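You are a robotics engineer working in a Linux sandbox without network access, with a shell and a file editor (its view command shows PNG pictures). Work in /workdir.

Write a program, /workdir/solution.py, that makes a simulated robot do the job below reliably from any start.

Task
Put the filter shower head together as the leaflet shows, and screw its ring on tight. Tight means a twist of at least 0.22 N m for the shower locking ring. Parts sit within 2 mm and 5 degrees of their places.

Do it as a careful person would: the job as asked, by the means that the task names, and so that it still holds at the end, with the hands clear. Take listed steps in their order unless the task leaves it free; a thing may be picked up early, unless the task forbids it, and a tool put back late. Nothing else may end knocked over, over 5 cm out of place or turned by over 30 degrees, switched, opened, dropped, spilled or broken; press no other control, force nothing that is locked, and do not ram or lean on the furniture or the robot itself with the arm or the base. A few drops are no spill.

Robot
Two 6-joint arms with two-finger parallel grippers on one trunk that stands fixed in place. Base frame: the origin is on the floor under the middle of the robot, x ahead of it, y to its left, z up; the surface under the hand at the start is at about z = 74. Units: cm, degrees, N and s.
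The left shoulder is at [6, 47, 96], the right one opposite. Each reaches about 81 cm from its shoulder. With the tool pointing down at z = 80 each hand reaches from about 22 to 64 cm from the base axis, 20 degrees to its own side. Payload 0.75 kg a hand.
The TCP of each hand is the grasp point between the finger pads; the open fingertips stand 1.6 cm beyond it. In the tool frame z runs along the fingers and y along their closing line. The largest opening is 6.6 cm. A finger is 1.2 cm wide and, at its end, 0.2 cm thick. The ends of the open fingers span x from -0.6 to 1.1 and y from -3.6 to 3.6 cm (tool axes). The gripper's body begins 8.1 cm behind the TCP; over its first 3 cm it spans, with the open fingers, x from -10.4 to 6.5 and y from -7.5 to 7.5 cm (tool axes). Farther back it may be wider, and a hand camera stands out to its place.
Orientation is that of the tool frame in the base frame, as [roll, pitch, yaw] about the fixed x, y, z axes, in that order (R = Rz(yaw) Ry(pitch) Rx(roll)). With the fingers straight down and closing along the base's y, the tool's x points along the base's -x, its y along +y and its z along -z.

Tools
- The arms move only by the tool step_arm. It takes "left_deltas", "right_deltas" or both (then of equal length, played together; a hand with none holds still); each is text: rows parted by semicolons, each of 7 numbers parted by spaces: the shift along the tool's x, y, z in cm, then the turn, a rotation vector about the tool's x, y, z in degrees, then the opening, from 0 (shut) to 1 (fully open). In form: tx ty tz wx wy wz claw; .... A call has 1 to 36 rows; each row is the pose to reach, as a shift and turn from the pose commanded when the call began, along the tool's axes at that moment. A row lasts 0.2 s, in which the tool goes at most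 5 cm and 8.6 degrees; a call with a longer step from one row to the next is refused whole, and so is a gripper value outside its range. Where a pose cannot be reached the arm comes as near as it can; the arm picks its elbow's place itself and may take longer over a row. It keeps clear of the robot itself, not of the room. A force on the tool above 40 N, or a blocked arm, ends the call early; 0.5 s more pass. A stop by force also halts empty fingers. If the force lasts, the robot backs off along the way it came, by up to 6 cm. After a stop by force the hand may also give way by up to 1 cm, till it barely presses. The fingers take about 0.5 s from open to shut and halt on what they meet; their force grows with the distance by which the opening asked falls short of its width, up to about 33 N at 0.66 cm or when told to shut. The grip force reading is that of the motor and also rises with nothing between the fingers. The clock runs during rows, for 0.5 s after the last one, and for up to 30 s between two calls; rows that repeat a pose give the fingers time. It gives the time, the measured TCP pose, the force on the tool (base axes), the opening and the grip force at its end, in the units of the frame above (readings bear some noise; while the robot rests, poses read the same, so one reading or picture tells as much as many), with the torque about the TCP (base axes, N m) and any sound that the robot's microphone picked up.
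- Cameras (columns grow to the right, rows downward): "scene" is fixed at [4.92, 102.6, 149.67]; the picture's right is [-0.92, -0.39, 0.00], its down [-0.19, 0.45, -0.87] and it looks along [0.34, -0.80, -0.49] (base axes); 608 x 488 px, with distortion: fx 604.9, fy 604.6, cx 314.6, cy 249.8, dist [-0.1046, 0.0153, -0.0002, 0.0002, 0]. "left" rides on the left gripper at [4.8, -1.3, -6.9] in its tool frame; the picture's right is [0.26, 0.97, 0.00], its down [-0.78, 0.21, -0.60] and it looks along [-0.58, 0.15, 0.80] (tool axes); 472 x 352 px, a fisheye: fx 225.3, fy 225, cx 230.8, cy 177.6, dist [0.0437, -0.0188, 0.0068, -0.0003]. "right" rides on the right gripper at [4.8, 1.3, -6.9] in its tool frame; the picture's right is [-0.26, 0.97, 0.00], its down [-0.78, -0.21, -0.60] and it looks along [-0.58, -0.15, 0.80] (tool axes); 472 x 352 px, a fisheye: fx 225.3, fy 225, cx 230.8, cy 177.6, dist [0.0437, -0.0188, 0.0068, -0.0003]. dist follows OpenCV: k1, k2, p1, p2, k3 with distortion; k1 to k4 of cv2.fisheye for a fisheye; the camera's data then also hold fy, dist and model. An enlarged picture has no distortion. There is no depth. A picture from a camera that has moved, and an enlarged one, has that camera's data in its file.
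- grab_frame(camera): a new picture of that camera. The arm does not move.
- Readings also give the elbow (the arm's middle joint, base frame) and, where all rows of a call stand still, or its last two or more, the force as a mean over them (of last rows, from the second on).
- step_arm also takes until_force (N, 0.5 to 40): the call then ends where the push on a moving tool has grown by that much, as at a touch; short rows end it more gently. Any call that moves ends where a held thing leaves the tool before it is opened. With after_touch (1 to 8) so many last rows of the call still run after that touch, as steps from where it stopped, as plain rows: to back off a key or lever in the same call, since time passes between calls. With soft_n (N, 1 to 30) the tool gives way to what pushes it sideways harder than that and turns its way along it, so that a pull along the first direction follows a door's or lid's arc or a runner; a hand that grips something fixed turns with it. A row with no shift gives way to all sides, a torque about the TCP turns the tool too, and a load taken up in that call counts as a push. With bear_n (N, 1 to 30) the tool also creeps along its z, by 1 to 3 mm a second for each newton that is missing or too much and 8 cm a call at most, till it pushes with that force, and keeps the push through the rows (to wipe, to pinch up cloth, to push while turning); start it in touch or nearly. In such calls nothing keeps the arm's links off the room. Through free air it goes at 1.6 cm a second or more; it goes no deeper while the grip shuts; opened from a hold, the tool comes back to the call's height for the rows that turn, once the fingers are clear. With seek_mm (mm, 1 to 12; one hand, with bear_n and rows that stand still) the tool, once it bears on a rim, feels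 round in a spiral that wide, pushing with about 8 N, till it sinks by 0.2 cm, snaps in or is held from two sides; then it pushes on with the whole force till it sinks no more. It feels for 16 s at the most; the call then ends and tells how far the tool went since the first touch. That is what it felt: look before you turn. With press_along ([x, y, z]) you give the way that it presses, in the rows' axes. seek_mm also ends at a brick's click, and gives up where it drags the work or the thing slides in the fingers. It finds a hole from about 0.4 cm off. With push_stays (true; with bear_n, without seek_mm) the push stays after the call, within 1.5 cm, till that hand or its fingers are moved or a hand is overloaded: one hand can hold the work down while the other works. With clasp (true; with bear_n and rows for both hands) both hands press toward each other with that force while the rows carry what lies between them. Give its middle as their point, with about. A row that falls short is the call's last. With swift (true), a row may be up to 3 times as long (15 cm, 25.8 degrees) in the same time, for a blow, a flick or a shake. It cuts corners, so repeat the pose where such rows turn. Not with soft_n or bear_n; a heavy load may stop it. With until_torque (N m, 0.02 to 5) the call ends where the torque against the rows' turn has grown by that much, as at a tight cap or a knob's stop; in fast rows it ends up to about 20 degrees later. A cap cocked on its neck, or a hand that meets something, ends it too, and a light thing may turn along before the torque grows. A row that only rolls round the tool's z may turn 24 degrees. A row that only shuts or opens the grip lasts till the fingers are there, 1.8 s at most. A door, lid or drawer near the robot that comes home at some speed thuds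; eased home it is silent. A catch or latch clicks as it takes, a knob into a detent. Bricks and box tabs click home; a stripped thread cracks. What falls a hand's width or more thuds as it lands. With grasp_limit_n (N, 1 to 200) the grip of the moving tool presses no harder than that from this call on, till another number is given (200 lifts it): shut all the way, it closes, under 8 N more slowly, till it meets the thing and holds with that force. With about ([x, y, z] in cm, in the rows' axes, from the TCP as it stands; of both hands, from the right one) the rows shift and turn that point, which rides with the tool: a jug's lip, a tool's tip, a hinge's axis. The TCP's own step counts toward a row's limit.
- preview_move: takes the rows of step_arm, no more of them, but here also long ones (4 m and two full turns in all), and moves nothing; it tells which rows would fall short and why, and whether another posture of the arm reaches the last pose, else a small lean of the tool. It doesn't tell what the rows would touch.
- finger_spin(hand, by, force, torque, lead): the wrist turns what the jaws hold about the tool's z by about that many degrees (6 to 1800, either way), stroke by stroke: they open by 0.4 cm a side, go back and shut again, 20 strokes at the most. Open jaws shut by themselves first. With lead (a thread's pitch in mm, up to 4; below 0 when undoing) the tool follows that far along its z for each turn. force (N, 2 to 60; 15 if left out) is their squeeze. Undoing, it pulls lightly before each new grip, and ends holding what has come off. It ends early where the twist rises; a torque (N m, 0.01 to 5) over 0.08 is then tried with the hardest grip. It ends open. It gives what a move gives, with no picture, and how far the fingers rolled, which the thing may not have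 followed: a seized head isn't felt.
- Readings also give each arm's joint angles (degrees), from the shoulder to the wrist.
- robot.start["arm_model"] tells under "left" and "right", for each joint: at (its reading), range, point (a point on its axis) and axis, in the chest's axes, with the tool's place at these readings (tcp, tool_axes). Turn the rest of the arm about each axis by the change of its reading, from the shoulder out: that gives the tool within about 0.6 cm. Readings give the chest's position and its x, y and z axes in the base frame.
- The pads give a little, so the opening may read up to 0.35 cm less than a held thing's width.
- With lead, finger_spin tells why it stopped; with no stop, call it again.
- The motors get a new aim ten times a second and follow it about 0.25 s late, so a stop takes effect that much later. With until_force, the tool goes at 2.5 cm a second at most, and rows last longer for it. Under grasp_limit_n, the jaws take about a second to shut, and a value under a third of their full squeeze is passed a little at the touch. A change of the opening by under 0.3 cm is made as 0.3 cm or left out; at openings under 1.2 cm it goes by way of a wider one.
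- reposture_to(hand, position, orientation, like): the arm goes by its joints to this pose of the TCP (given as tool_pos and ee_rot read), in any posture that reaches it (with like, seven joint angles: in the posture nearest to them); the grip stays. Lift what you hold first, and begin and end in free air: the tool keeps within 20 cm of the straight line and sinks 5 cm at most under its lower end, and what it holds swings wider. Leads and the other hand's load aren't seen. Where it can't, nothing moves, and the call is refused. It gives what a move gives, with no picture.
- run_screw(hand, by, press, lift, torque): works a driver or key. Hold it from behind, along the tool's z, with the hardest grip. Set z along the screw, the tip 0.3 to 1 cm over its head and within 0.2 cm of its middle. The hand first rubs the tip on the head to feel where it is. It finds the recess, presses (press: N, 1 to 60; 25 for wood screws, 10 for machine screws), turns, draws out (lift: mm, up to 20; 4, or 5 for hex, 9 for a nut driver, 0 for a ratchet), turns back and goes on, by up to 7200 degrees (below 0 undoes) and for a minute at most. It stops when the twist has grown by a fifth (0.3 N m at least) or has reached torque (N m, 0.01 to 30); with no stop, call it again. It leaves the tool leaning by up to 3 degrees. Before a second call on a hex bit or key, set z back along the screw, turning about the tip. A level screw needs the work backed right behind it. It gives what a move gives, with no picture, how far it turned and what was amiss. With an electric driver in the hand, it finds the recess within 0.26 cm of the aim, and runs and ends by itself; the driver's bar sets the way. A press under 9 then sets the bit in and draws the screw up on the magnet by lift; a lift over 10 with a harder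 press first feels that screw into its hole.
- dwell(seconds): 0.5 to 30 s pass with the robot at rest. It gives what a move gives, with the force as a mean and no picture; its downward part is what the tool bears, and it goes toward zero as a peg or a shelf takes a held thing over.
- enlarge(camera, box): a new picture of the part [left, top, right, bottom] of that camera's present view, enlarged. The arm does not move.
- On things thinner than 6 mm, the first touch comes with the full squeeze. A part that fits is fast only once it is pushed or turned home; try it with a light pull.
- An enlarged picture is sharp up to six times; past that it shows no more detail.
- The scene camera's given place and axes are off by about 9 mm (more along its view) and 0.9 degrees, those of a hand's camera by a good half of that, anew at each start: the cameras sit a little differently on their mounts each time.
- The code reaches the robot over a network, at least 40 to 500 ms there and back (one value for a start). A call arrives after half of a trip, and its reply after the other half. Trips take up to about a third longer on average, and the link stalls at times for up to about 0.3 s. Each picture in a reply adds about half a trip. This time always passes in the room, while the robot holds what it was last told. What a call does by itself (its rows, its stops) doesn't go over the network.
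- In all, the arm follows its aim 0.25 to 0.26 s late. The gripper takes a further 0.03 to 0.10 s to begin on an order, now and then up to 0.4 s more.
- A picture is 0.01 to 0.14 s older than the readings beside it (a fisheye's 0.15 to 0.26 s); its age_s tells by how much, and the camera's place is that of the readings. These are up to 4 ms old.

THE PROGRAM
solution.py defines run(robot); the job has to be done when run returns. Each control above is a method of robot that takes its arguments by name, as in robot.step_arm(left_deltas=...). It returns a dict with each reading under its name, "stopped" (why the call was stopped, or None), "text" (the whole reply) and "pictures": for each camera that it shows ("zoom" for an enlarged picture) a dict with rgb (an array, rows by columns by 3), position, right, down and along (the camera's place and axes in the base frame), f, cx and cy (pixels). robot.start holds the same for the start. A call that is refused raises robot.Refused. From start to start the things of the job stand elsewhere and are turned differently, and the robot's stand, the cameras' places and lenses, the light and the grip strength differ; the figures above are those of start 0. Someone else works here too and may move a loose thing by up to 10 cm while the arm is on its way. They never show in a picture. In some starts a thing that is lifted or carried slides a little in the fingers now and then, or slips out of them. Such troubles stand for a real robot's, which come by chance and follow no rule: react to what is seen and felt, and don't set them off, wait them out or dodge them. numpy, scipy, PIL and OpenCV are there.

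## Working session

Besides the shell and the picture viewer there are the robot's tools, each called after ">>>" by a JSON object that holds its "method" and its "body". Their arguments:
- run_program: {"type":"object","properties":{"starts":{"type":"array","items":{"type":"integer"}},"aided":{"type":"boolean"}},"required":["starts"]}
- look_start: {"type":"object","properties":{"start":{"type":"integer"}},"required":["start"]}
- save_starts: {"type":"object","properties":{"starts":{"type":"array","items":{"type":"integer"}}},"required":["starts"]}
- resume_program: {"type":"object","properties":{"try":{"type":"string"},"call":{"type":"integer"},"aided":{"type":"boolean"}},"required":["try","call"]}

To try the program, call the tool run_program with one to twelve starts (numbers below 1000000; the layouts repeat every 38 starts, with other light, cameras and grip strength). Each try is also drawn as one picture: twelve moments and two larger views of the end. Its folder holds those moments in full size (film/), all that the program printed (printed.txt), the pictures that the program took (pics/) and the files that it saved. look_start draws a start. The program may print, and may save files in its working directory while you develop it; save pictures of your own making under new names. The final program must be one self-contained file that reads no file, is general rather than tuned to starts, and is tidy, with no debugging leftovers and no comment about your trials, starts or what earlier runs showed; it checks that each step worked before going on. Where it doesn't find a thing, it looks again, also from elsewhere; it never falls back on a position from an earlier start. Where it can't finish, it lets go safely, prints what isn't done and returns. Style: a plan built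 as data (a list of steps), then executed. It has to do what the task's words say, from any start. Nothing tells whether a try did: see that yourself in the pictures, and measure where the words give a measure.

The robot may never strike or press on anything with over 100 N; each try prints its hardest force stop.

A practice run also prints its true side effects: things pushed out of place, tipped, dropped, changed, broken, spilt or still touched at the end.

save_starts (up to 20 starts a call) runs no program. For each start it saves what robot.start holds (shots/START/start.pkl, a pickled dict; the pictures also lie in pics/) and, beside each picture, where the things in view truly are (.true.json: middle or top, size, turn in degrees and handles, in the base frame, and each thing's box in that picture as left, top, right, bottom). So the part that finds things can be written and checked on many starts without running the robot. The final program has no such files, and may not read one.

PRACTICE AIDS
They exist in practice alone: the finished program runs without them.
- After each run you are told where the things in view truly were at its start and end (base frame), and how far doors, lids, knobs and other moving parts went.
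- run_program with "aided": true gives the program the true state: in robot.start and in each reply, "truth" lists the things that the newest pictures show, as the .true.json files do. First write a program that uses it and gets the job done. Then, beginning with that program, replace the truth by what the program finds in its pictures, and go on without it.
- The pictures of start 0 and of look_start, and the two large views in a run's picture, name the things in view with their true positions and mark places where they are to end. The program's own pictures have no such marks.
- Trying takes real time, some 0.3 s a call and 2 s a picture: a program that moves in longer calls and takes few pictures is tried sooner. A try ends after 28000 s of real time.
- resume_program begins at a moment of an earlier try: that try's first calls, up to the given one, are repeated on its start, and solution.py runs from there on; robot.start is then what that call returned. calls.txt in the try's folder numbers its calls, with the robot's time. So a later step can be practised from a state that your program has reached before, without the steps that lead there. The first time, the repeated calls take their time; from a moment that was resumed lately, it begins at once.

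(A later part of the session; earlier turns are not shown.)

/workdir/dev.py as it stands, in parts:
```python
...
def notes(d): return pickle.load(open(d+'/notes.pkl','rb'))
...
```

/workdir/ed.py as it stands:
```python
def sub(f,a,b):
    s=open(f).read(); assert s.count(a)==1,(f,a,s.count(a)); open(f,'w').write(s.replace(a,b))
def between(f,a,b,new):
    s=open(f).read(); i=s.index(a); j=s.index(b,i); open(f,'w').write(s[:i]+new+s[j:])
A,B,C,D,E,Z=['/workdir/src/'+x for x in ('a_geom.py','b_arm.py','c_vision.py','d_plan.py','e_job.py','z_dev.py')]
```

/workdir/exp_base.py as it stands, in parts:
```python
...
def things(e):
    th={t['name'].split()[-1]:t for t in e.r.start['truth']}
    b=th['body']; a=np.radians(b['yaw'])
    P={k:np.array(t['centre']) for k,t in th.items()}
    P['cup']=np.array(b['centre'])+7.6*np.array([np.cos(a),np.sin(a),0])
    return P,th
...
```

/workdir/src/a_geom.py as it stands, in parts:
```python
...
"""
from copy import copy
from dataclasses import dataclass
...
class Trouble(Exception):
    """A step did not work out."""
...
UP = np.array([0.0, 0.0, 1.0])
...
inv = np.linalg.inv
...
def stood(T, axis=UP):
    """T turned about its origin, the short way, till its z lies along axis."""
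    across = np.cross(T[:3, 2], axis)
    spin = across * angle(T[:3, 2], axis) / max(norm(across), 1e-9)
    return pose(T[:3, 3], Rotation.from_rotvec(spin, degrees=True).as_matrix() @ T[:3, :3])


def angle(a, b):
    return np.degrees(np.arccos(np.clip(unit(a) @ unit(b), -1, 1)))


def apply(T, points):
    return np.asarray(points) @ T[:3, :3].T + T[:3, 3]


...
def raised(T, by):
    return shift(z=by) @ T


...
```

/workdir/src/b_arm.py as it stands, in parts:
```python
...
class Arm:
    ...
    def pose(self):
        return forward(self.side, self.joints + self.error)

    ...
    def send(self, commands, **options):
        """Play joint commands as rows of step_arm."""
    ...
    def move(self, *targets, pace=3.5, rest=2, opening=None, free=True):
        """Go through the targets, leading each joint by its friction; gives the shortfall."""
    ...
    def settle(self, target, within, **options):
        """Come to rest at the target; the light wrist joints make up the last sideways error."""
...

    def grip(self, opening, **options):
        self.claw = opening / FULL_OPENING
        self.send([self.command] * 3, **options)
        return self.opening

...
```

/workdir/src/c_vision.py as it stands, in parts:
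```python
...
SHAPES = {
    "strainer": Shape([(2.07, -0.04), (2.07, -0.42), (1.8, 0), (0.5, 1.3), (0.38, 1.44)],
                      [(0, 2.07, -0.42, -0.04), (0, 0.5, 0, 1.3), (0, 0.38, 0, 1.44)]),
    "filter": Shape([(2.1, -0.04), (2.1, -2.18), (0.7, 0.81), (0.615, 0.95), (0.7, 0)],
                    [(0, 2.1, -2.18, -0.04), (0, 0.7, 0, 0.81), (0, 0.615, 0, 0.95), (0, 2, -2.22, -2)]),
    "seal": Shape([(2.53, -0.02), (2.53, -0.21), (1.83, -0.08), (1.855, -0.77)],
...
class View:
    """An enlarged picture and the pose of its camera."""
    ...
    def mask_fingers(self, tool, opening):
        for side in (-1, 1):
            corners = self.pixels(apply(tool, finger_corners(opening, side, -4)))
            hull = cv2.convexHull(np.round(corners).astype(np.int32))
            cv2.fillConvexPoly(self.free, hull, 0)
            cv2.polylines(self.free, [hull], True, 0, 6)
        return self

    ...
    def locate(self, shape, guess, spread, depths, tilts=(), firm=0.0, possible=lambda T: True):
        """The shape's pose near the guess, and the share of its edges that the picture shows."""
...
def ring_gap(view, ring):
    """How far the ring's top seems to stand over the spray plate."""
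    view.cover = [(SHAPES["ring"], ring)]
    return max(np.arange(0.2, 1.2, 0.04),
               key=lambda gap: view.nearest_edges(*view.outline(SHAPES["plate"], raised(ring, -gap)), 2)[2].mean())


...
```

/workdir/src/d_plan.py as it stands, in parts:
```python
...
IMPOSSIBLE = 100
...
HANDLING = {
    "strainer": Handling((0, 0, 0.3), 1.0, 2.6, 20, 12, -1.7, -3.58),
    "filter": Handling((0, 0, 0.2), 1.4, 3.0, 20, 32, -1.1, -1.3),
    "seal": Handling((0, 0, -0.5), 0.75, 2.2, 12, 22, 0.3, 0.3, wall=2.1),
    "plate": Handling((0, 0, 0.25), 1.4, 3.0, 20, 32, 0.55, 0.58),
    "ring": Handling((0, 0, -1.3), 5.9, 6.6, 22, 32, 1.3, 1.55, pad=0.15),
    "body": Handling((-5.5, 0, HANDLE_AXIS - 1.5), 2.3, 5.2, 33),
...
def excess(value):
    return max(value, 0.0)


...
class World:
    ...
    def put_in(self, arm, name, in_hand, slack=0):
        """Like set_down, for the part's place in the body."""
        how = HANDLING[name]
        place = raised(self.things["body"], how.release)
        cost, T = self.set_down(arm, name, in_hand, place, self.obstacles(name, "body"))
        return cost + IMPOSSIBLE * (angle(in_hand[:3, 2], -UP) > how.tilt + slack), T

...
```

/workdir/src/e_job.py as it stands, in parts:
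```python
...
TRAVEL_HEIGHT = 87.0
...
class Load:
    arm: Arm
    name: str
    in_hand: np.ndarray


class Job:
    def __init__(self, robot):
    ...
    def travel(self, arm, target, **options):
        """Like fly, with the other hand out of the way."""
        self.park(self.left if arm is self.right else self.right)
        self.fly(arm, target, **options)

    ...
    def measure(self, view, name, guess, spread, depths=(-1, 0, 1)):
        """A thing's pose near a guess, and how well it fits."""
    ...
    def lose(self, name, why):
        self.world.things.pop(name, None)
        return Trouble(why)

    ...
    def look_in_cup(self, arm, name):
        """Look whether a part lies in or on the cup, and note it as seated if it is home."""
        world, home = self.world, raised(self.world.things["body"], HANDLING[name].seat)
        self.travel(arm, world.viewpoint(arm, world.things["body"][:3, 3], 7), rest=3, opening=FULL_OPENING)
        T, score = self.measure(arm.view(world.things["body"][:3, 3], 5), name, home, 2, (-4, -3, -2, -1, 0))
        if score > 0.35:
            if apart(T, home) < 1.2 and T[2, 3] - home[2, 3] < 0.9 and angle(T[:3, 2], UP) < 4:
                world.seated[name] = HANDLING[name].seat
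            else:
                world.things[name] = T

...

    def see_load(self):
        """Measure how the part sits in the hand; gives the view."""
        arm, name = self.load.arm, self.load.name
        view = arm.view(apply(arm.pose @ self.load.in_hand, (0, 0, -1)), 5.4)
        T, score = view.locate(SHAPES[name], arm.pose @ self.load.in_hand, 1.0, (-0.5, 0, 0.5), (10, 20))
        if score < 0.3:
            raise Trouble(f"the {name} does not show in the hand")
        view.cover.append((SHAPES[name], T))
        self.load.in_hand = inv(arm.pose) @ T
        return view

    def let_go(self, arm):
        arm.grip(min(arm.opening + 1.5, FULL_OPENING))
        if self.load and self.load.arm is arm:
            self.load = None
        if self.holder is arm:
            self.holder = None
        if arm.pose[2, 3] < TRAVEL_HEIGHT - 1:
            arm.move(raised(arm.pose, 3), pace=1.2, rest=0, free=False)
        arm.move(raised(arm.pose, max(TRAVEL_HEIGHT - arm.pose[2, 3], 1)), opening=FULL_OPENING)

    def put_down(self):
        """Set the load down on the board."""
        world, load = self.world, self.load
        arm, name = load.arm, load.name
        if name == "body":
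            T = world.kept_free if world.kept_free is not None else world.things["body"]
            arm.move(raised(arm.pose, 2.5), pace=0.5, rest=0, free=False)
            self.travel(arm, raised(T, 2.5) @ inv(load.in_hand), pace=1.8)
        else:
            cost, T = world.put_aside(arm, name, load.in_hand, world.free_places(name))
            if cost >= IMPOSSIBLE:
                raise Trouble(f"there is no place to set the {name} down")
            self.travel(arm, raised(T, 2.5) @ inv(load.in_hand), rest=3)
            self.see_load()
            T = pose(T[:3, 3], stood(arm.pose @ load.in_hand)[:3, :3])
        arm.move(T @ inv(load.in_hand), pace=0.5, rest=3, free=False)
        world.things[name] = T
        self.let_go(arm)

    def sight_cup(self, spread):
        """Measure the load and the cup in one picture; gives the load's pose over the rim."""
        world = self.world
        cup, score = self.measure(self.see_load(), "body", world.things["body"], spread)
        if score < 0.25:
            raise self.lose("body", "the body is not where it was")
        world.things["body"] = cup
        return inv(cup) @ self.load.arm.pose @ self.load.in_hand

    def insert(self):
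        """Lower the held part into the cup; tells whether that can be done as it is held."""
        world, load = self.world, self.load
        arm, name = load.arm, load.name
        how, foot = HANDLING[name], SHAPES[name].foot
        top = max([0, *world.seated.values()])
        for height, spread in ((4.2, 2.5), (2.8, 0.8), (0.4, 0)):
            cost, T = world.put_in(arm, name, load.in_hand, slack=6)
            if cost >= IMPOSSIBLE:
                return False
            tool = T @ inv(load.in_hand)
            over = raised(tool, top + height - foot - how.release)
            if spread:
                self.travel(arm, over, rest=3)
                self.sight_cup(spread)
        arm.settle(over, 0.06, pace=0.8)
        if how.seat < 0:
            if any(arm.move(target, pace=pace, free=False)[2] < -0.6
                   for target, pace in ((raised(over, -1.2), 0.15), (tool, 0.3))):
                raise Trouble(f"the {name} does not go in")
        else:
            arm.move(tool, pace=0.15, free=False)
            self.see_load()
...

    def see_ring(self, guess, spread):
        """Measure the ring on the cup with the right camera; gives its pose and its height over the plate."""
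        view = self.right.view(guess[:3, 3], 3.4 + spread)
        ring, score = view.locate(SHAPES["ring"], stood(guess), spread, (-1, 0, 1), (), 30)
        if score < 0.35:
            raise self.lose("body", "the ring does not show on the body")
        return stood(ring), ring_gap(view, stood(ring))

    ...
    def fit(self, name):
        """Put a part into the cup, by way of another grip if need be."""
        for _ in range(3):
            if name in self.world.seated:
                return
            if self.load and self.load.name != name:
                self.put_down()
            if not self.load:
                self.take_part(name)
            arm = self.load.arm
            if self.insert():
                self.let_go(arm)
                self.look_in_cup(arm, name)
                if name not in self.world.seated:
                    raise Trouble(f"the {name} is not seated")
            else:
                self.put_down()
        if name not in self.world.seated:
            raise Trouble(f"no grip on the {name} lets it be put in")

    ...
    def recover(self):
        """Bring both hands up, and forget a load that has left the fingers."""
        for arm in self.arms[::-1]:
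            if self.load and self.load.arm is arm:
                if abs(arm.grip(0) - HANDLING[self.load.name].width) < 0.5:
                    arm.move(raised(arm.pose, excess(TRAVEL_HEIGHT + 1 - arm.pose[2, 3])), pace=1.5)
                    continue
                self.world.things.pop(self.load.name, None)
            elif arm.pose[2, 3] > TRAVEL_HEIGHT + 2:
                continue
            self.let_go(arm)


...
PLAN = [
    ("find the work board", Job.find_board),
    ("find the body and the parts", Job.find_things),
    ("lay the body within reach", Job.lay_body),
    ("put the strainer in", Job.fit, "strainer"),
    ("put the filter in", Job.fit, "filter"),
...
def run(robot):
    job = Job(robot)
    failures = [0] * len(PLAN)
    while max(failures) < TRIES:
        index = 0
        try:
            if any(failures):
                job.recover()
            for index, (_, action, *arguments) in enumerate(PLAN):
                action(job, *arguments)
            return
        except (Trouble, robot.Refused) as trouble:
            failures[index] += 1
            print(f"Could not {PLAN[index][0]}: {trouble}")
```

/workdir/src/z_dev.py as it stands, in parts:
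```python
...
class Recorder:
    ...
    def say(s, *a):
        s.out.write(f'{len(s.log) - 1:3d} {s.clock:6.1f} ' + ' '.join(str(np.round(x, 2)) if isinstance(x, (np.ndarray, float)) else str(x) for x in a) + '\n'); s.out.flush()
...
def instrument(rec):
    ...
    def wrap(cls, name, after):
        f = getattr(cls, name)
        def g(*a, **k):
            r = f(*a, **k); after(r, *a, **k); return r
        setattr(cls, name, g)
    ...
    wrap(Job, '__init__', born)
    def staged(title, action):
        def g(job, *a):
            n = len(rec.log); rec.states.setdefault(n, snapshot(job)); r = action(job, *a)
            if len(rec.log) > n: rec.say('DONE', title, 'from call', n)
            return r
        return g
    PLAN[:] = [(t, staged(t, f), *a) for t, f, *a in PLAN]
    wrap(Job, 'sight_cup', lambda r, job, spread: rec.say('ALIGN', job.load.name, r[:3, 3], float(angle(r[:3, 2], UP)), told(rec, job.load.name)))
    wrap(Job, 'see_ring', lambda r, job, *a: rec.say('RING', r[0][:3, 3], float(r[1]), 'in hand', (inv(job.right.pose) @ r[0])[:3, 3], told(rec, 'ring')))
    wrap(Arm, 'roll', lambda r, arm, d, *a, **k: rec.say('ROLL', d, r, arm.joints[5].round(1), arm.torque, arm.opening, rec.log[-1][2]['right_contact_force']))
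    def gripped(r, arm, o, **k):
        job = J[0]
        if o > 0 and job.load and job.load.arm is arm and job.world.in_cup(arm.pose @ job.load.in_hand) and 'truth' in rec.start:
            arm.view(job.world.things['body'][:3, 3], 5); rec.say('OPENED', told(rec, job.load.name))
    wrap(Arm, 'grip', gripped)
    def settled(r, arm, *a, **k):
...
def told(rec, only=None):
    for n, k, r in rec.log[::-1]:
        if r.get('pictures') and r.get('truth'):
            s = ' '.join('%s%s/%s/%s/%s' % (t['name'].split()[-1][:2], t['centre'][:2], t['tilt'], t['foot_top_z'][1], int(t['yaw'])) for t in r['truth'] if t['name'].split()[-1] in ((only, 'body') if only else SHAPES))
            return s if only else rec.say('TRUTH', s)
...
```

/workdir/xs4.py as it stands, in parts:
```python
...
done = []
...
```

```bash
cd /workdir; python3 - <<'E'
from ed import *
sub(D,'12, 22, 0.3, 0.3, wall=2.1)','12, 22, 1.1, 0.3, wall=2.1)')
sub(D,'20, 32, 0.55, 0.58)','20, 32, 1.3, 0.6)')
sub(D,'20, 32, -1.1, -1.3)','20, 32, -1.1, -1.27)')
sub(D,'22, 32, 1.3, 1.55, pad','22, 32, 1.5, 1.55, pad')
sub(B,'''    def grip(self, opening''','''    def stir(self):
        """Take the fingertips round a small spiral by the wrist alone, keeping any push."""
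        pitch = np.radians(self.joints[4])
        phases = np.linspace(0, 4 * np.pi, 17)[1:]
        sways = np.interp(phases, (0, 4 * np.pi), (0.5, 1.2)) * np.exp(1j * phases)
        commands = [self.command + (0, 0, 0, s.real / np.sin(pitch), s.imag, -s.real / np.tan(pitch)) for s in sways]
        self.send(commands + [self.command] * 2)

    def grip(self, opening''')
sub(E,'''    in_hand: np.ndarray

''','''    in_hand: np.ndarray
    troubles: int = 0

''')
between(E,'    def see_load(self):','    def let_go(','''    def see_load(self):
        """Measure how the part sits in the hand; gives the view."""
        load = self.load
        arm, shape = load.arm, SHAPES[load.name]
        expected = arm.pose @ load.in_hand

        def between_pads(T):
            return (abs((T[:3, 3] - expected[:3, 3]) @ arm.pose[:3, :3]) < (1.1, 0.6, 1.1)).all()

        view = arm.view(apply(expected, (0, 0, -1)), 5.4)
        T, score = view.locate(shape, expected, 1.0, (-0.5, 0, 0.5), (10, 20), 0, between_pads)
        if score < 0.42:
            raise Trouble(f"the {load.name} does not show in the hand")
        view.cover.append((shape, T))
        load.in_hand = inv(arm.pose) @ T
        return view

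''')
sub(E,'''            self.see_load()
            T = pose(T[:3, 3], stood''','''            with suppress(Trouble):
                self.see_load()
            T = pose(T[:3, 3], stood''')
sub(A,'from copy import copy','from contextlib import suppress\nfrom copy import copy')
between(E,'    def sight_cup(self, spread):','    def see_ring(','''    def sight_cup(self, spread):
        """Measure the load and the cup in one picture."""
        cup, score = self.measure(self.see_load(), "body", self.world.things["body"], spread)
        if score < 0.25:
            raise self.lose("body", "the body is not where it was")
        self.world.things["body"] = cup

    def insert(self):
        """Bring the held part to where it can be let go; tells whether that can be done as it is held."""
        world, load = self.world, self.load
        arm, name = load.arm, load.name
        entry = max([0, *world.seated.values()]) - SHAPES[name].foot - HANDLING[name].release
        for clearance, spread in ((4.2, 2.5), (2.8, 0.8), (0.3, 0)):
            cost, T = world.put_in(arm, name, load.in_hand, slack=6)
            if cost >= IMPOSSIBLE:
                return False
            tool = T @ inv(load.in_hand)
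            if spread:
                self.travel(arm, raised(tool, entry + clearance), rest=3)
                self.sight_cup(spread)
        arm.settle(raised(tool, entry + clearance), 0.06, pace=0.8)
        for depth, pace in ((0.9, 0.15), (1.5, 0.2), (entry, 0.3)):
            if 0 < depth <= entry:
                target = raised(tool, entry - depth)
                if arm.move(target, pace=pace, free=False)[2] < -0.5:
                    arm.stir()
                if arm.pose[2, 3] > target[2, 3] + 0.65:
                    raise Trouble(f"the {name} does not go in")
        return True

''')
sub(E,'angle(T[:3, 2], UP) < 4:\n                world.seated','angle(T[:3, 2], UP) < 3.5:\n                world.seated')
sub(E,'''            if self.load and self.load.name != name:
''','''            if self.load and (self.load.name != name or self.load.troubles > 2):
''')
sub(E,'''                    arm.move(raised(arm.pose, excess(TRAVEL_HEIGHT + 1 - arm.pose[2, 3])), pace=1.5)
''','''                    self.load.troubles += 1
                    arm.move(raised(arm.pose, excess(TRAVEL_HEIGHT + 1 - arm.pose[2, 3])), pace=1.5)
''')
sub(E,'''            self.let_go(arm)


# ---''','''            self.let_go(arm)

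    def give_up(self):
        """Set down what is held and take the hands clear, as far as that can be done."""
        for action in (self.recover, lambda: self.load and self.put_down(), self.clear_hands):
            with suppress(Trouble, self.robot.Refused):
                action()


# ---''')
sub(E,'''            print(f"Could not {PLAN[index][0]}: {trouble}")''','''            print(f"Could not {PLAN[index][0]}: {trouble}")
    job.give_up()
    print("Not done:", "; ".join(step[0] for step in PLAN[index:-1]))''')
sub(Z,'''wrap(Job, 'sight_cup', lambda r, job, spread: rec.say('ALIGN', job.load.name, r[:3, 3], float(angle(r[:3, 2], UP)), told(rec, job.load.name)))''','''def sighted(r, job, spread):
        r = inv(job.world.things['body']) @ job.load.arm.pose @ job.load.in_hand
        rec.say('ALIGN', job.load.name, r[:3, 3], float(angle(r[:3, 2], UP)), told(rec, job.load.name))
    wrap(Job, 'sight_cup', sighted)
    wrap(Arm, 'stir', lambda r, arm: rec.say('STIR', arm.pose[:3, 3]))''')
E
tail -25 src/e_job.py; grep -h -E "RING|ROLL" runs/020_start{18,3,7}/trace.txt | cut -c1-150 | awk '!/ROLL 1 /'; cat > t32.py <<'E'
from dev import *
for d in ['runs/020_start18','runs/020_start3','runs/020_start7','runs/019_start2','runs/018_start5']:
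    st,log=load(d); out=[]
    for i,kind,k in notes(d):
        if kind=='fit' and k['name']=='ring':
            th={t['name'].split()[-1]:t for t in log[i][2]['truth']}
            if 'ring' in th and 80<th['ring']['foot_top_z'][1]<81.6:
                lk=[x for j,kk,x in notes(d) if kk=='look' and j==i][0]
                v=View(log[i][2]['pictures']['zoom'],k['camera']).mask_fingers(k['tool'],lk['opening']); T,q=v.locate(SHAPES['ring'],stood(k['guess']),2,(-1,0,1),(),30)
                out.append((th['ring']['foot_top_z'][1],round(float(ring_gap(v,stood(T))),2),round(float(q),2)))
    print(d,out)
E
python3 t32.py
```

```text
    ("put the seal in", Job.fit, "seal"),
    ("put the spray plate on", Job.fit, "plate"),
    ("put the locking ring on", Job.fit, "ring"),
    ("screw the ring tight", Job.screw_ring),
    ("take the hands clear", Job.clear_hands),
]
TRIES = 8


def run(robot):
    job = Job(robot)
    failures = [0] * len(PLAN)
    while max(failures) < TRIES:
        index = 0
        try:
            if any(failures):
                job.recover()
            for index, (_, action, *arguments) in enumerate(PLAN):
                action(job, *arguments)
            return
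        except (Trouble, robot.Refused) as trouble:
            failures[index] += 1
            print(f"Could not {PLAN[index][0]}: {trouble}")
    job.give_up()
    print("Not done:", "; ".join(step[0] for step in PLAN[index:-1]))
372  507.3 RING [31.96  0.83 81.33] 0.88 in hand [ 0.54 -0.51  4.07] bo[31.1, 8.0]/0/79.8/-77 ri[32.8, 0.6]/0/81.3/-73
377  521.6 ROLL 285.0 None 144.2 [ 0.07 -0.26  0.13] 5.62 [-4.0, -7.2, 5.3]
383  535.4 RING [31.99  0.77 81.16] 0.76 in hand [0.19 0.29 4.78] bo[31.1, 7.9]/0/79.8/-77 ri[32.8, 0.5]/0/81.2/3
390  552.4 ROLL 285.0 None 143.8 [-0.06  0.05  0.02] 5.8 [-2.3, -5.5, 5.0]
396  565.6 RING [32.    0.73 81.02] 0.64 in hand [0.05 0.02 4.72] bo[31.2, 7.9]/0/79.8/-77 ri[32.9, 0.4]/0/81.0/79
406  586.5 ROLL 285.0 None 143.7 [ 0.14 -0.38  0.1 ] 5.65 [-4.5, -8.8, 5.3]
412  600.0 RING [32.06  0.69 80.88] 0.48 in hand [0.16 0.04 4.84] bo[31.2, 7.8]/0/79.8/-77 ri[32.9, 0.4]/0/80.9/155
417  613.3 ROLL 285.0 stopped in row 32 (right hand): the torque grew by the amount asked; the commanded pose is now the measured one 105.3 [ 0.36 -0.
418  613.3 RING [32.07  0.64 80.73] 0.24 in hand [ 0.1   0.01 -0.17] bo[31.3, 7.8]/0/79.8/-77 ri[33.0, 0.4]/0/80.7/-77
408  589.5 RING [42.56 -6.31 81.4 ] 0.76 in hand [0.48 0.26 3.13] bo[40.9, 1.4]/0/79.8/-79 ri[42.4, -6.1]/0/81.3/-82
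414  604.8 ROLL 285.0 None 142.5 [-0.22  0.07  0.06] 5.61 [7.5, 6.2, 11.5]
420  619.3 RING [42.47 -6.42 81.25] 0.64 in hand [0.2  0.19 4.47] bo[40.9, 1.3]/0/79.8/-79 ri[42.3, -6.2]/0/81.2/-6
425  633.4 ROLL 285.0 None 142.9 [-0.32  0.05  0.13] 5.83 [-0.8, 1.4, 7.2]
431  647.4 RING [42.45 -6.47 81.09] 0.48 in hand [0.22 0.05 4.92] bo[40.9, 1.3]/0/79.8/-80 ri[42.3, -6.2]/0/81.0/70
440  666.8 ROLL 285.0 None 142.9 [-0.46  0.11  0.14] 5.61 [10.2, 9.9, 11.2]
446  681.2 RING [42.48 -6.46 80.95] 0.32 in hand [0.06 0.26 5.2 ] bo[40.9, 1.3]/0/79.8/-80 ri[42.3, -6.2]/0/80.8/145
453  697.5 ROLL 285.0 stopped in row 31 (right hand): the torque grew by the amount asked; the commanded pose is now the measured one 105.8 [-0.12  0.
454  697.5 RING [42.33 -6.45 80.8 ] 0.32 in hand [-0.34  0.01  0.2 ] bo[40.9, 1.2]/0/79.8/-80 ri[42.3, -6.3]/0/80.7/-87
393  515.2 RING [37.94 -3.37 81.45] 0.84 in hand [ 0.76 -0.25  2.75] bo[36.5, 4.6]/0/79.8/-84 ri[37.3, -3.0]/0/81.3/-105
399  530.4 ROLL 285.0 None 143.6 [0.01 0.01 0.12] 5.62 [0.0, -3.6, 9.6]
405  544.1 RING [37.92 -3.5  81.31] 0.68 in hand [ 0.08 -0.    4.67] bo[36.5, 4.4]/0/79.8/-84 ri[37.2, -3.1]/0/81.2/-29
410  558.1 ROLL 285.0 None 142.1 [-0.16  0.05  0.06] 5.79 [3.0, 2.7, 9.0]
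416  571.6 RING [37.95 -3.51 81.14] 0.56 in hand [0.31 0.   4.51] bo[36.5, 4.4]/0/79.8/-84 ri[37.3, -3.1]/0/81.0/46
421  585.5 ROLL 285.0 None 142.8 [-0.17  0.09  0.14] 5.62 [-4.7, -8.3, 8.0]
427  599.2 RING [37.97 -3.5  81.  ] 0.4 in hand [ 0.19 -0.1   4.49] bo[36.5, 4.4]/0/79.8/-84 ri[37.3, -3.2]/0/80.8/122
432  612.4 ROLL 285.0 stopped in row 31 (right hand): the torque grew by the amount asked; the commanded pose is now the measured one 104.5 [-0.14 -0.
433  612.4 RING [37.88 -3.48 80.82] 0.28 in hand [-0.06 -0.    0.11] bo[36.5, 4.4]/0/79.8/-84 ri[37.3, -3.2]/0/80.7/-109
runs/020_start18 [(81.4, 0.88, 0.72), (81.3, 0.96, 0.75), (81.3, 0.92, 0.75), (81.2, 0.76, 0.75), (81.0, 0.64, 0.71), (80.9, 0.44, 0.76), (80.7, 0.24, 0.71)]
runs/020_start3 [(81.4, 0.92, 0.71), (81.3, 1.0, 0.7), (81.3, 0.8, 0.76), (81.2, 0.6, 0.75), (81.0, 0.48, 0.69), (80.8, 0.32, 0.72), (80.7, 0.32, 0.68)]
runs/020_start7 [(81.3, 0.96, 0.73), (81.3, 0.88, 0.69), (81.2, 0.72, 0.71), (81.0, 0.56, 0.71), (80.8, 0.4, 0.72), (80.7, 0.28, 0.72)]
runs/019_start2 [(81.3, 0.8, 0.74), (81.3, 0.72, 0.74), (81.3, 0.68, 0.69), (81.3, 0.76, 0.75), (81.3, 0.8, 0.75), (81.3, 0.76, 0.75), (81.3, 0.68, 0.71), (81.3, 0.76, 0.75), (81.3, 0.84, 0.74), (81.3, 0.72, 0.77), (81.3, 0.88, 0.68), (81.2, 0.6, 0.73), (81.0, 0.44, 0.69), (80.8, 0.44, 0.69), (80.7, 0.36, 0.72)]
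runs/018_start5 []
```

```bash
cd /workdir && ls && wc -l src/*.py && cat src/e_job.py
```

```text
big.py
data.py
dev.py
ed.py
exp_base.py
fits.pkl
fits2.pkl
kin0.py
lay.py
mk.py
mont.py
o1.txt
o2.txt
pics
rp.py
runs
shots
shw.py
solution.py
src
start0
t1.py
t10.py
t11.py
t12.py
t13.py
t14.py
t15.py
t16.py
t17.py
t18.py
t19.py
t2.py
t20.py
t21.py
t22.py
t23.py
t24.py
t25.py
t26.py
t27.py
t28.py
t29.py
t3.py
t30.py
t31.py
t32.py
t4.py
t5.py
t6.py
t7.py
t8.py
t9.py
tr.sh
views_filter.pkl
views_plate.pkl
views_ring.pkl
views_seal.pkl
views_strainer.pkl
vis0.py
x1.py
x2.py
x3.py
x4.py
x5.py
x6.py
xs1.py
xs2.py
xs3.py
xs4.py
   93 src/a_geom.py
  208 src/b_arm.py
  334 src/c_vision.py
  266 src/d_plan.py
  452 src/e_job.py
  127 src/z_dev.py
 1480 total
# ----------------------------------------------------------------- the job

TRAVEL_HEIGHT = 87.0
STROKE = 285.0
TIGHT_TWIST, TWIST_MARGIN = 0.22, 0.28
PARKING = (28, 36, 98)
FINGER_CHECKS = ((42, 19, 104), (34, 26, 100), (46, 28, 96))
STATIONS = (((30, 16, 110), (46, 0)), ((40, 20, 104), (55, 6)), ((26, 24, 104), (33, 14)), ((30, 12, 108), (44, -10)))


def own_side(arm, point):
    """A point that is given for the left arm, mirrored for the right one."""
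    return np.array(point) * (1, np.sign(SHOULDER[arm.side][1]), 1)


def station(arm, place, target):
    """The hand at a place, turned so that its camera overlooks a target on the table."""
    place, target = own_side(arm, place), own_side(arm, (*target, BOARD_TOP))
    return stood(pose(place) @ turn("z", -15 * np.sign(place[1])) @ FINGERS_DOWN, unit(target - place))


@dataclass
class Load:
    arm: Arm
    name: str
    in_hand: np.ndarray
    troubles: int = 0


class Job:
    def __init__(self, robot):
        self.robot = robot
        self.arms = [Arm(robot, side) for side in ("left", "right")]
        self.left, self.right = self.arms
        self.world = World(*self.arms)
        self.load = None
        self.holder = None
        self.tight = False

    # -- moving about

    def fly(self, arm, target, **options):
        """Go to the target over the top of everything."""
        here, way = arm.pose, []
        if apart(here, target) > 3 or norm(step_between(here, target)[3:]) > 20:
            way = [raised(T, TRAVEL_HEIGHT - T[2, 3]) for T in (here, target) if T[2, 3] < TRAVEL_HEIGHT - 0.5]
        arm.move(*way, target, **options)

    def park(self, arm):
        parked = pose(own_side(arm, PARKING)) @ FINGERS_DOWN
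        if arm is not self.holder and apart(arm.pose, parked) > 5:
            self.fly(arm, parked)

    def travel(self, arm, target, **options):
        """Like fly, with the other hand out of the way."""
        self.park(self.left if arm is self.right else self.right)
        self.fly(arm, target, **options)

    # -- looking

    def measure(self, view, name, guess, spread, depths=(-1, 0, 1)):
        """A thing's pose near a guess, and how well it fits."""
        world, possible = self.world, lambda T: self.world.can_lie(name, T)
        if name == "body":
            T, score = view.locate(world.shape(name), stood(guess), spread, (-1, 0, 1), (), 30, possible)
            return stood(T), score
        if "body" in world.things:
            view.cover = [(world.shape("body"), world.things["body"])]
        T, score = view.locate(SHAPES[name], stood(guess), spread, depths, (15, 30), 0, possible)
        return T, score * view.colours_fit(name, T)

    def lose(self, name, why):
        self.world.things.pop(name, None)
        return Trouble(why)

    def inspect(self, arm, name, spread):
        """Measure a thing anew from close by."""
        world, guess = self.world, self.world.things[name]
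        T, score = self.measure(arm.view(guess[:3, 3], 3.4 + spread), name, guess, spread)
        if score < 0.35:
            raise self.lose(name, f"the {name} is not where it was")
        world.things[name] = T
        return T

    def inspect_body(self, arm):
        """Look the body over from above, cup and handle."""
        world = self.world
        self.travel(arm, world.viewpoint(arm, apply(world.things["body"], (-4, 0, 0)), 14), opening=FULL_OPENING)
        cup = self.inspect(arm, "body", 3)
        world.things["body"], score = find_handle(arm.view(apply(cup, (-6, 0, HANDLE_AXIS)), 14), cup)
        if score < 0.25:
            raise self.lose("body", "the body's handle does not show")

    def missing(self):
        known = [*self.world.things, *self.world.seated] + ([self.load.name] if self.load else [])
        return [name for name in SHAPES if name not in known]

    def identify(self, arm, wide, spot):
        """See whether one of the missing things lies where the wide view shows a spot."""
        world, fits = self.world, []

        def above(height):
            return spot + (wide.eye - spot) * (height - spot[2]) / (wide.eye - spot)[2]

        if room_between(np.r_[above(BOARD_TOP + 1.5)[:2], 0][None], world.obstacles()) < 1:
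            return
        view = arm.view(above(BOARD_TOP + 1.5), 6)
        for name in self.missing():
            guess = world.resting(name, above(world.ground(spot) - SHAPES[name].foot / 2))
            T, score = self.measure(view, name, guess, 2.5)
            if score > 0.4:
                T, handle = find_handle(wide, T) if name == "body" else (T, 1)
                if handle > 0.3:
                    fits.append((-score, name, T))
        if fits:
            _, name, world.things[name] = cheapest(fits)

    def look_in_cup(self, arm, name):
        """Look whether a part lies in or on the cup, and note it as seated if it is home."""
        world, home = self.world, raised(self.world.things["body"], HANDLING[name].seat)
        self.travel(arm, world.viewpoint(arm, world.things["body"][:3, 3], 7), rest=3, opening=FULL_OPENING)
        T, score = self.measure(arm.view(world.things["body"][:3, 3], 5), name, home, 2, (-4, -3, -2, -1, 0))
        if score > 0.35:
            if apart(T, home) < 1.2 and T[2, 3] - home[2, 3] < 0.9 and angle(T[:3, 2], UP) < 3.5:
                world.seated[name] = HANDLING[name].seat
            else:
                world.things[name] = T

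    # -- handling

    def choose(self, choice, arms, name):
        cost, arm, spin, tilt = choice(arms)
        if cost >= IMPOSSIBLE:
            raise self.lose(name, f"no hand can get at the {name}")
        return arm, spin, tilt

    def close_on(self, arm, name, tool):
        how = HANDLING[name]
        arm.move(backed(tool, 2.5), opening=how.approach)
        if norm(arm.settle(tool, 0.12, pace=0.8)) > 0.6:
            raise Trouble(f"the fingers do not get down around the {name}")
        if not -0.45 < arm.grip(0, grasp_limit_n=how.squeeze) - how.width < 0.35:
            raise Trouble(f"the fingers missed the {name}")

    def take_part(self, name):
        world = self.world
        arm, spin, tilt = self.choose(lambda arms: world.choose_grip(arms, name), self.arms, name)
        self.travel(arm, backed(grip_pose(name, world.things[name], spin, tilt), 8), opening=FULL_OPENING)
        T = self.inspect(arm, name, 3)
        _, spin, tilt = self.choose(lambda arms: world.choose_grip(arms, name), [arm], name)
        self.fly(arm, backed(grip_pose(name, T, spin, tilt), 3.5), rest=3)
        T = self.inspect(arm, name, 1)
        level = BOARD_TOP - SHAPES[name].foot
        if inside_board(world.board, T[:3, 3]) > 2 and abs(T[2, 3] - level) < 1.2 and angle(T[:3, 2], UP) < 5:
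            T = arm.calibrate(T, level)
        self.close_on(arm, name, grip_pose(name, T, spin, tilt))
        self.load = Load(arm, name, inv(arm.pose) @ T)
        del world.things[name]
        arm.move(raised(arm.pose, 2.5), pace=0.6, rest=0, free=False)

    def take_handle(self, grip, choice):
        """Grip the body by its handle; gives the arm."""
        world = self.world
        arm, _, _ = self.choose(choice, self.arms, "body")
        self.inspect_body(arm)
        _, spin, tilt = self.choose(choice, [arm], "body")
        self.fly(arm, backed(grip_pose(grip, world.things["body"], spin, tilt), 6), rest=3)
        view = arm.view(apply(world.things["body"], HANDLING[grip].tip), 9)
        body, score = view.snap(lambda T: handle_edges(T, view.eye), world.things["body"], (24, 16, 10, 6, 6),
                                np.array([5, 5, 1e6, 1e6, 1e6, 1e6]))
        if score < 0.25:
            raise self.lose("body", "the body is not where it was")
        world.things["body"] = body
        self.close_on(arm, grip, grip_pose(grip, body, spin, tilt))
        return arm

    def see_load(self):
        """Measure how the part sits in the hand; gives the view."""
        load = self.load
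        arm, shape = load.arm, SHAPES[load.name]
        expected = arm.pose @ load.in_hand

        def between_pads(T):
            return (abs((T[:3, 3] - expected[:3, 3]) @ arm.pose[:3, :3]) < (1.1, 0.6, 1.1)).all()

        view = arm.view(apply(expected, (0, 0, -1)), 5.4)
        T, score = view.locate(shape, expected, 1.0, (-0.5, 0, 0.5), (10, 20), 0, between_pads)
        if score < 0.42:
            raise Trouble(f"the {load.name} does not show in the hand")
        view.cover.append((shape, T))
        load.in_hand = inv(arm.pose) @ T
        return view

    def let_go(self, arm):
        arm.grip(min(arm.opening + 1.5, FULL_OPENING))
        if self.load and self.load.arm is arm:
            self.load = None
        if self.holder is arm:
            self.holder = None
        if arm.pose[2, 3] < TRAVEL_HEIGHT - 1:
            arm.move(raised(arm.pose, 3), pace=1.2, rest=0, free=False)
        arm.move(raised(arm.pose, max(TRAVEL_HEIGHT - arm.pose[2, 3], 1)), opening=FULL_OPENING)

    def put_down(self):
        """Set the load down on the board."""
        world, load = self.world, self.load
        arm, name = load.arm, load.name
        if name == "body":
            T = world.kept_free if world.kept_free is not None else world.things["body"]
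            arm.move(raised(arm.pose, 2.5), pace=0.5, rest=0, free=False)
            self.travel(arm, raised(T, 2.5) @ inv(load.in_hand), pace=1.8)
        else:
            cost, T = world.put_aside(arm, name, load.in_hand, world.free_places(name))
            if cost >= IMPOSSIBLE:
                raise Trouble(f"there is no place to set the {name} down")
            self.travel(arm, raised(T, 2.5) @ inv(load.in_hand), rest=3)
            with suppress(Trouble):
                self.see_load()
            T = pose(T[:3, 3], stood(arm.pose @ load.in_hand)[:3, :3])
        arm.move(T @ inv(load.in_hand), pace=0.5, rest=3, free=False)
        world.things[name] = T
        self.let_go(arm)

    def sight_cup(self, spread):
        """Measure the load and the cup in one picture."""
        cup, score = self.measure(self.see_load(), "body", self.world.things["body"], spread)
        if score < 0.25:
            raise self.lose("body", "the body is not where it was")
        self.world.things["body"] = cup

    def insert(self):
        """Bring the held part to where it can be let go; tells whether that can be done as it is held."""
        world, load = self.world, self.load
        arm, name = load.arm, load.name
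        entry = max([0, *world.seated.values()]) - SHAPES[name].foot - HANDLING[name].release
        for clearance, spread in ((4.2, 2.5), (2.8, 0.8), (0.3, 0)):
            cost, T = world.put_in(arm, name, load.in_hand, slack=6)
            if cost >= IMPOSSIBLE:
                return False
            tool = T @ inv(load.in_hand)
            if spread:
                self.travel(arm, raised(tool, entry + clearance), rest=3)
                self.sight_cup(spread)
        arm.settle(raised(tool, entry + clearance), 0.06, pace=0.8)
        for depth, pace in ((0.9, 0.15), (1.5, 0.2), (entry, 0.3)):
            if 0 < depth <= entry:
                target = raised(tool, entry - depth)
                if arm.move(target, pace=pace, free=False)[2] < -0.5:
                    arm.stir()
                if arm.pose[2, 3] > target[2, 3] + 0.65:
                    raise Trouble(f"the {name} does not go in")
        return True

    def see_ring(self, guess, spread):
        """Measure the ring on the cup with the right camera; gives its pose and its height over the plate."""
        view = self.right.view(guess[:3, 3], 3.4 + spread)
        ring, score = view.locate(SHAPES["ring"], stood(guess), spread, (-1, 0, 1), (), 30)
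        if score < 0.35:
            raise self.lose("body", "the ring does not show on the body")
        return stood(ring), ring_gap(view, stood(ring))

    def grip_ring(self, ring):
        """Close the right hand on the ring, with its wrist wound back; gives the ring's pose."""
        arm = self.right
        _, spin = cheapest((abs(arm.solve(grip_pose("ring", ring, spin, 0))[5] + STROKE / 2), spin)
                           for spin in range(0, 360, 5))
        self.fly(arm, backed(grip_pose("ring", ring, spin, 0), 4), rest=3, opening=FULL_OPENING)
        ring = pose(self.see_ring(ring, 2)[0][:3, 3], ring[:3, :3])
        self.close_on(arm, "ring", grip_pose("ring", ring, spin, 0))
        return ring

    def tighten(self):
        """Wind the wrist up degree by degree; tells whether the ring comes to bear the twist."""
        arm = self.right
        arm.grip(0, grasp_limit_n=33)
        for _ in range(15):
            arm.roll(1, 2)
            if arm.torque[2] > TIGHT_TWIST + TWIST_MARGIN:
                return True
        return False

    # -- the steps; each does nothing if it is done already

    def find_board(self):
        """Calibrate both cameras on the fingers, and both arms on the board."""
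        if self.world.board is not None:
            return
        seen = []
        for arm in sorted(self.arms, key=lambda arm: abs(arm.pose[1, 3])):
            for place in FINGER_CHECKS:
                self.fly(arm, pose(own_side(arm, place)) @ FINGERS_DOWN, opening=FULL_OPENING)
                if arm.calibrate_camera():
                    break
            else:
                raise Trouble(f"the {arm.side} camera does not show the fingers clearly")
        for arm in self.arms:
            for place, target in STATIONS:
                self.fly(arm, station(arm, place, target))
                board, score = find_board(arm.wide_view())
                if score > 0.65:
                    break
            else:
                raise Trouble("the work board is not in sight")
            seen.append(arm.calibrate(board, BOARD_TOP))
        middle = np.mean(seen, axis=0)[:2, 3]
        ahead = np.mean([arm.calibrate(board, BOARD_TOP, middle) for arm, board in zip(self.arms, seen)], axis=0)[:2, 0]
        self.world.board = shift(*middle, BOARD_TOP) @ turn("z", np.degrees(np.arctan2(ahead[1], ahead[0])))

    def find_things(self):
        """Look for whatever is missing, from one place after another."""
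        free = [arm for arm in self.arms[::-1] if not (self.load and self.load.arm is arm)]
        for (place, target), arm in product(STATIONS, free):
            if not self.missing():
                return
            if self.load:
                self.park(self.load.arm)
            self.fly(arm, station(arm, place, target))
            wide = arm.wide_view()
            for spot in find_spots(wide, self.world.board):
                if self.missing():
                    self.identify(arm, wide, spot)
        if "body" in self.world.things and len(self.missing()) == 1 and not self.load:
            self.look_in_cup(self.right, self.missing()[0])
        if self.missing():
            raise Trouble("not found: " + ", ".join(self.missing()))

    def lay_body(self):
        """Lay the body where the right hand can turn the ring while the left one holds the handle."""
        world = self.world
        if self.load and self.load.name == "body":
            self.put_down()
        if self.tight or world.body_lies_well():
            world.kept_free = None
            return
        if self.load:
            self.put_down()
        cost, target = world.choose_lie()
        if cost >= IMPOSSIBLE:
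            raise Trouble("the body cannot be brought within reach of both hands")
        world.kept_free = target
        for name in world.in_the_way(target):
            self.take_part(name)
            self.put_down()
        arm = self.take_handle("body", lambda arms: world.choose_carry(arms, target))
        self.load = Load(arm, "body", inv(arm.pose) @ world.things["body"])
        self.put_down()
        world.kept_free = None
        self.inspect_body(arm)
        if not world.body_lies_well():
            raise Trouble("the body did not come to lie where it should")

    def fit(self, name):
        """Put a part into the cup, by way of another grip if need be."""
        for _ in range(3):
            if name in self.world.seated:
                return
            if self.load and (self.load.name != name or self.load.troubles > 2):
                self.put_down()
            if not self.load:
                self.take_part(name)
            arm = self.load.arm
            if self.insert():
                self.let_go(arm)
                self.look_in_cup(arm, name)
                if name not in self.world.seated:
                    raise Trouble(f"the {name} is not seated")
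            else:
                self.put_down()
        if name not in self.world.seated:
            raise Trouble(f"no grip on the {name} lets it be put in")

    def screw_ring(self):
        """Hold the handle with the left hand and turn the ring with the right one till it is tight."""
        world, arm = self.world, self.right
        if self.tight:
            return
        self.holder = self.take_handle("handle", lambda arms: world.choose_hold(world.things["body"]))
        ring = raised(world.things["body"], world.seated["ring"])
        for _ in range(8):
            ring = self.grip_ring(ring)
            arm.move(raised(arm.pose, -0.4), free=False)
            if arm.roll(STROKE, 35, until_torque=0.3) or arm.torque[2] > 0.4:
                if self.see_ring(ring, 1)[1] > 0.65:
                    arm.roll(-60, 8)
                elif self.tighten():
                    self.tight = True
                    return
            self.let_go(arm)
        raise Trouble("the ring does not come tight")

    def clear_hands(self):
        for arm in self.arms[::-1]:
            if arm.pose[2, 3] < TRAVEL_HEIGHT + 2:
                self.let_go(arm)
        for arm in self.arms[::-1]:
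            self.park(arm)

    # -- after trouble

    def recover(self):
        """Bring both hands up, and forget a load that has left the fingers."""
        for arm in self.arms[::-1]:
            if self.load and self.load.arm is arm:
                if abs(arm.grip(0) - HANDLING[self.load.name].width) < 0.5:
                    self.load.troubles += 1
                    arm.move(raised(arm.pose, excess(TRAVEL_HEIGHT + 1 - arm.pose[2, 3])), pace=1.5)
                    continue
                self.world.things.pop(self.load.name, None)
            elif arm.pose[2, 3] > TRAVEL_HEIGHT + 2:
                continue
            self.let_go(arm)

    def give_up(self):
        """Set down what is held and take the hands clear, as far as that can be done."""
        for action in (self.recover, lambda: self.load and self.put_down(), self.clear_hands):
            with suppress(Trouble, self.robot.Refused):
                action()


# ---------------------------------------------------------------- the plan

PLAN = [
    ("find the work board", Job.find_board),
    ("find the body and the parts", Job.find_things),
    ("lay the body within reach", Job.lay_body),
    ("put the strainer in", Job.fit, "strainer"),
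    ("put the filter in", Job.fit, "filter"),
    ("put the seal in", Job.fit, "seal"),
    ("put the spray plate on", Job.fit, "plate"),
    ("put the locking ring on", Job.fit, "ring"),
    ("screw the ring tight", Job.screw_ring),
    ("take the hands clear", Job.clear_hands),
]
TRIES = 8


def run(robot):
    job = Job(robot)
    failures = [0] * len(PLAN)
    while max(failures) < TRIES:
        index = 0
        try:
            if any(failures):
                job.recover()
            for index, (_, action, *arguments) in enumerate(PLAN):
                action(job, *arguments)
            return
        except (Trouble, robot.Refused) as trouble:
            failures[index] += 1
            print(f"Could not {PLAN[index][0]}: {trouble}")
    job.give_up()
    print("Not done:", "; ".join(step[0] for step in PLAN[index:-1]))
```

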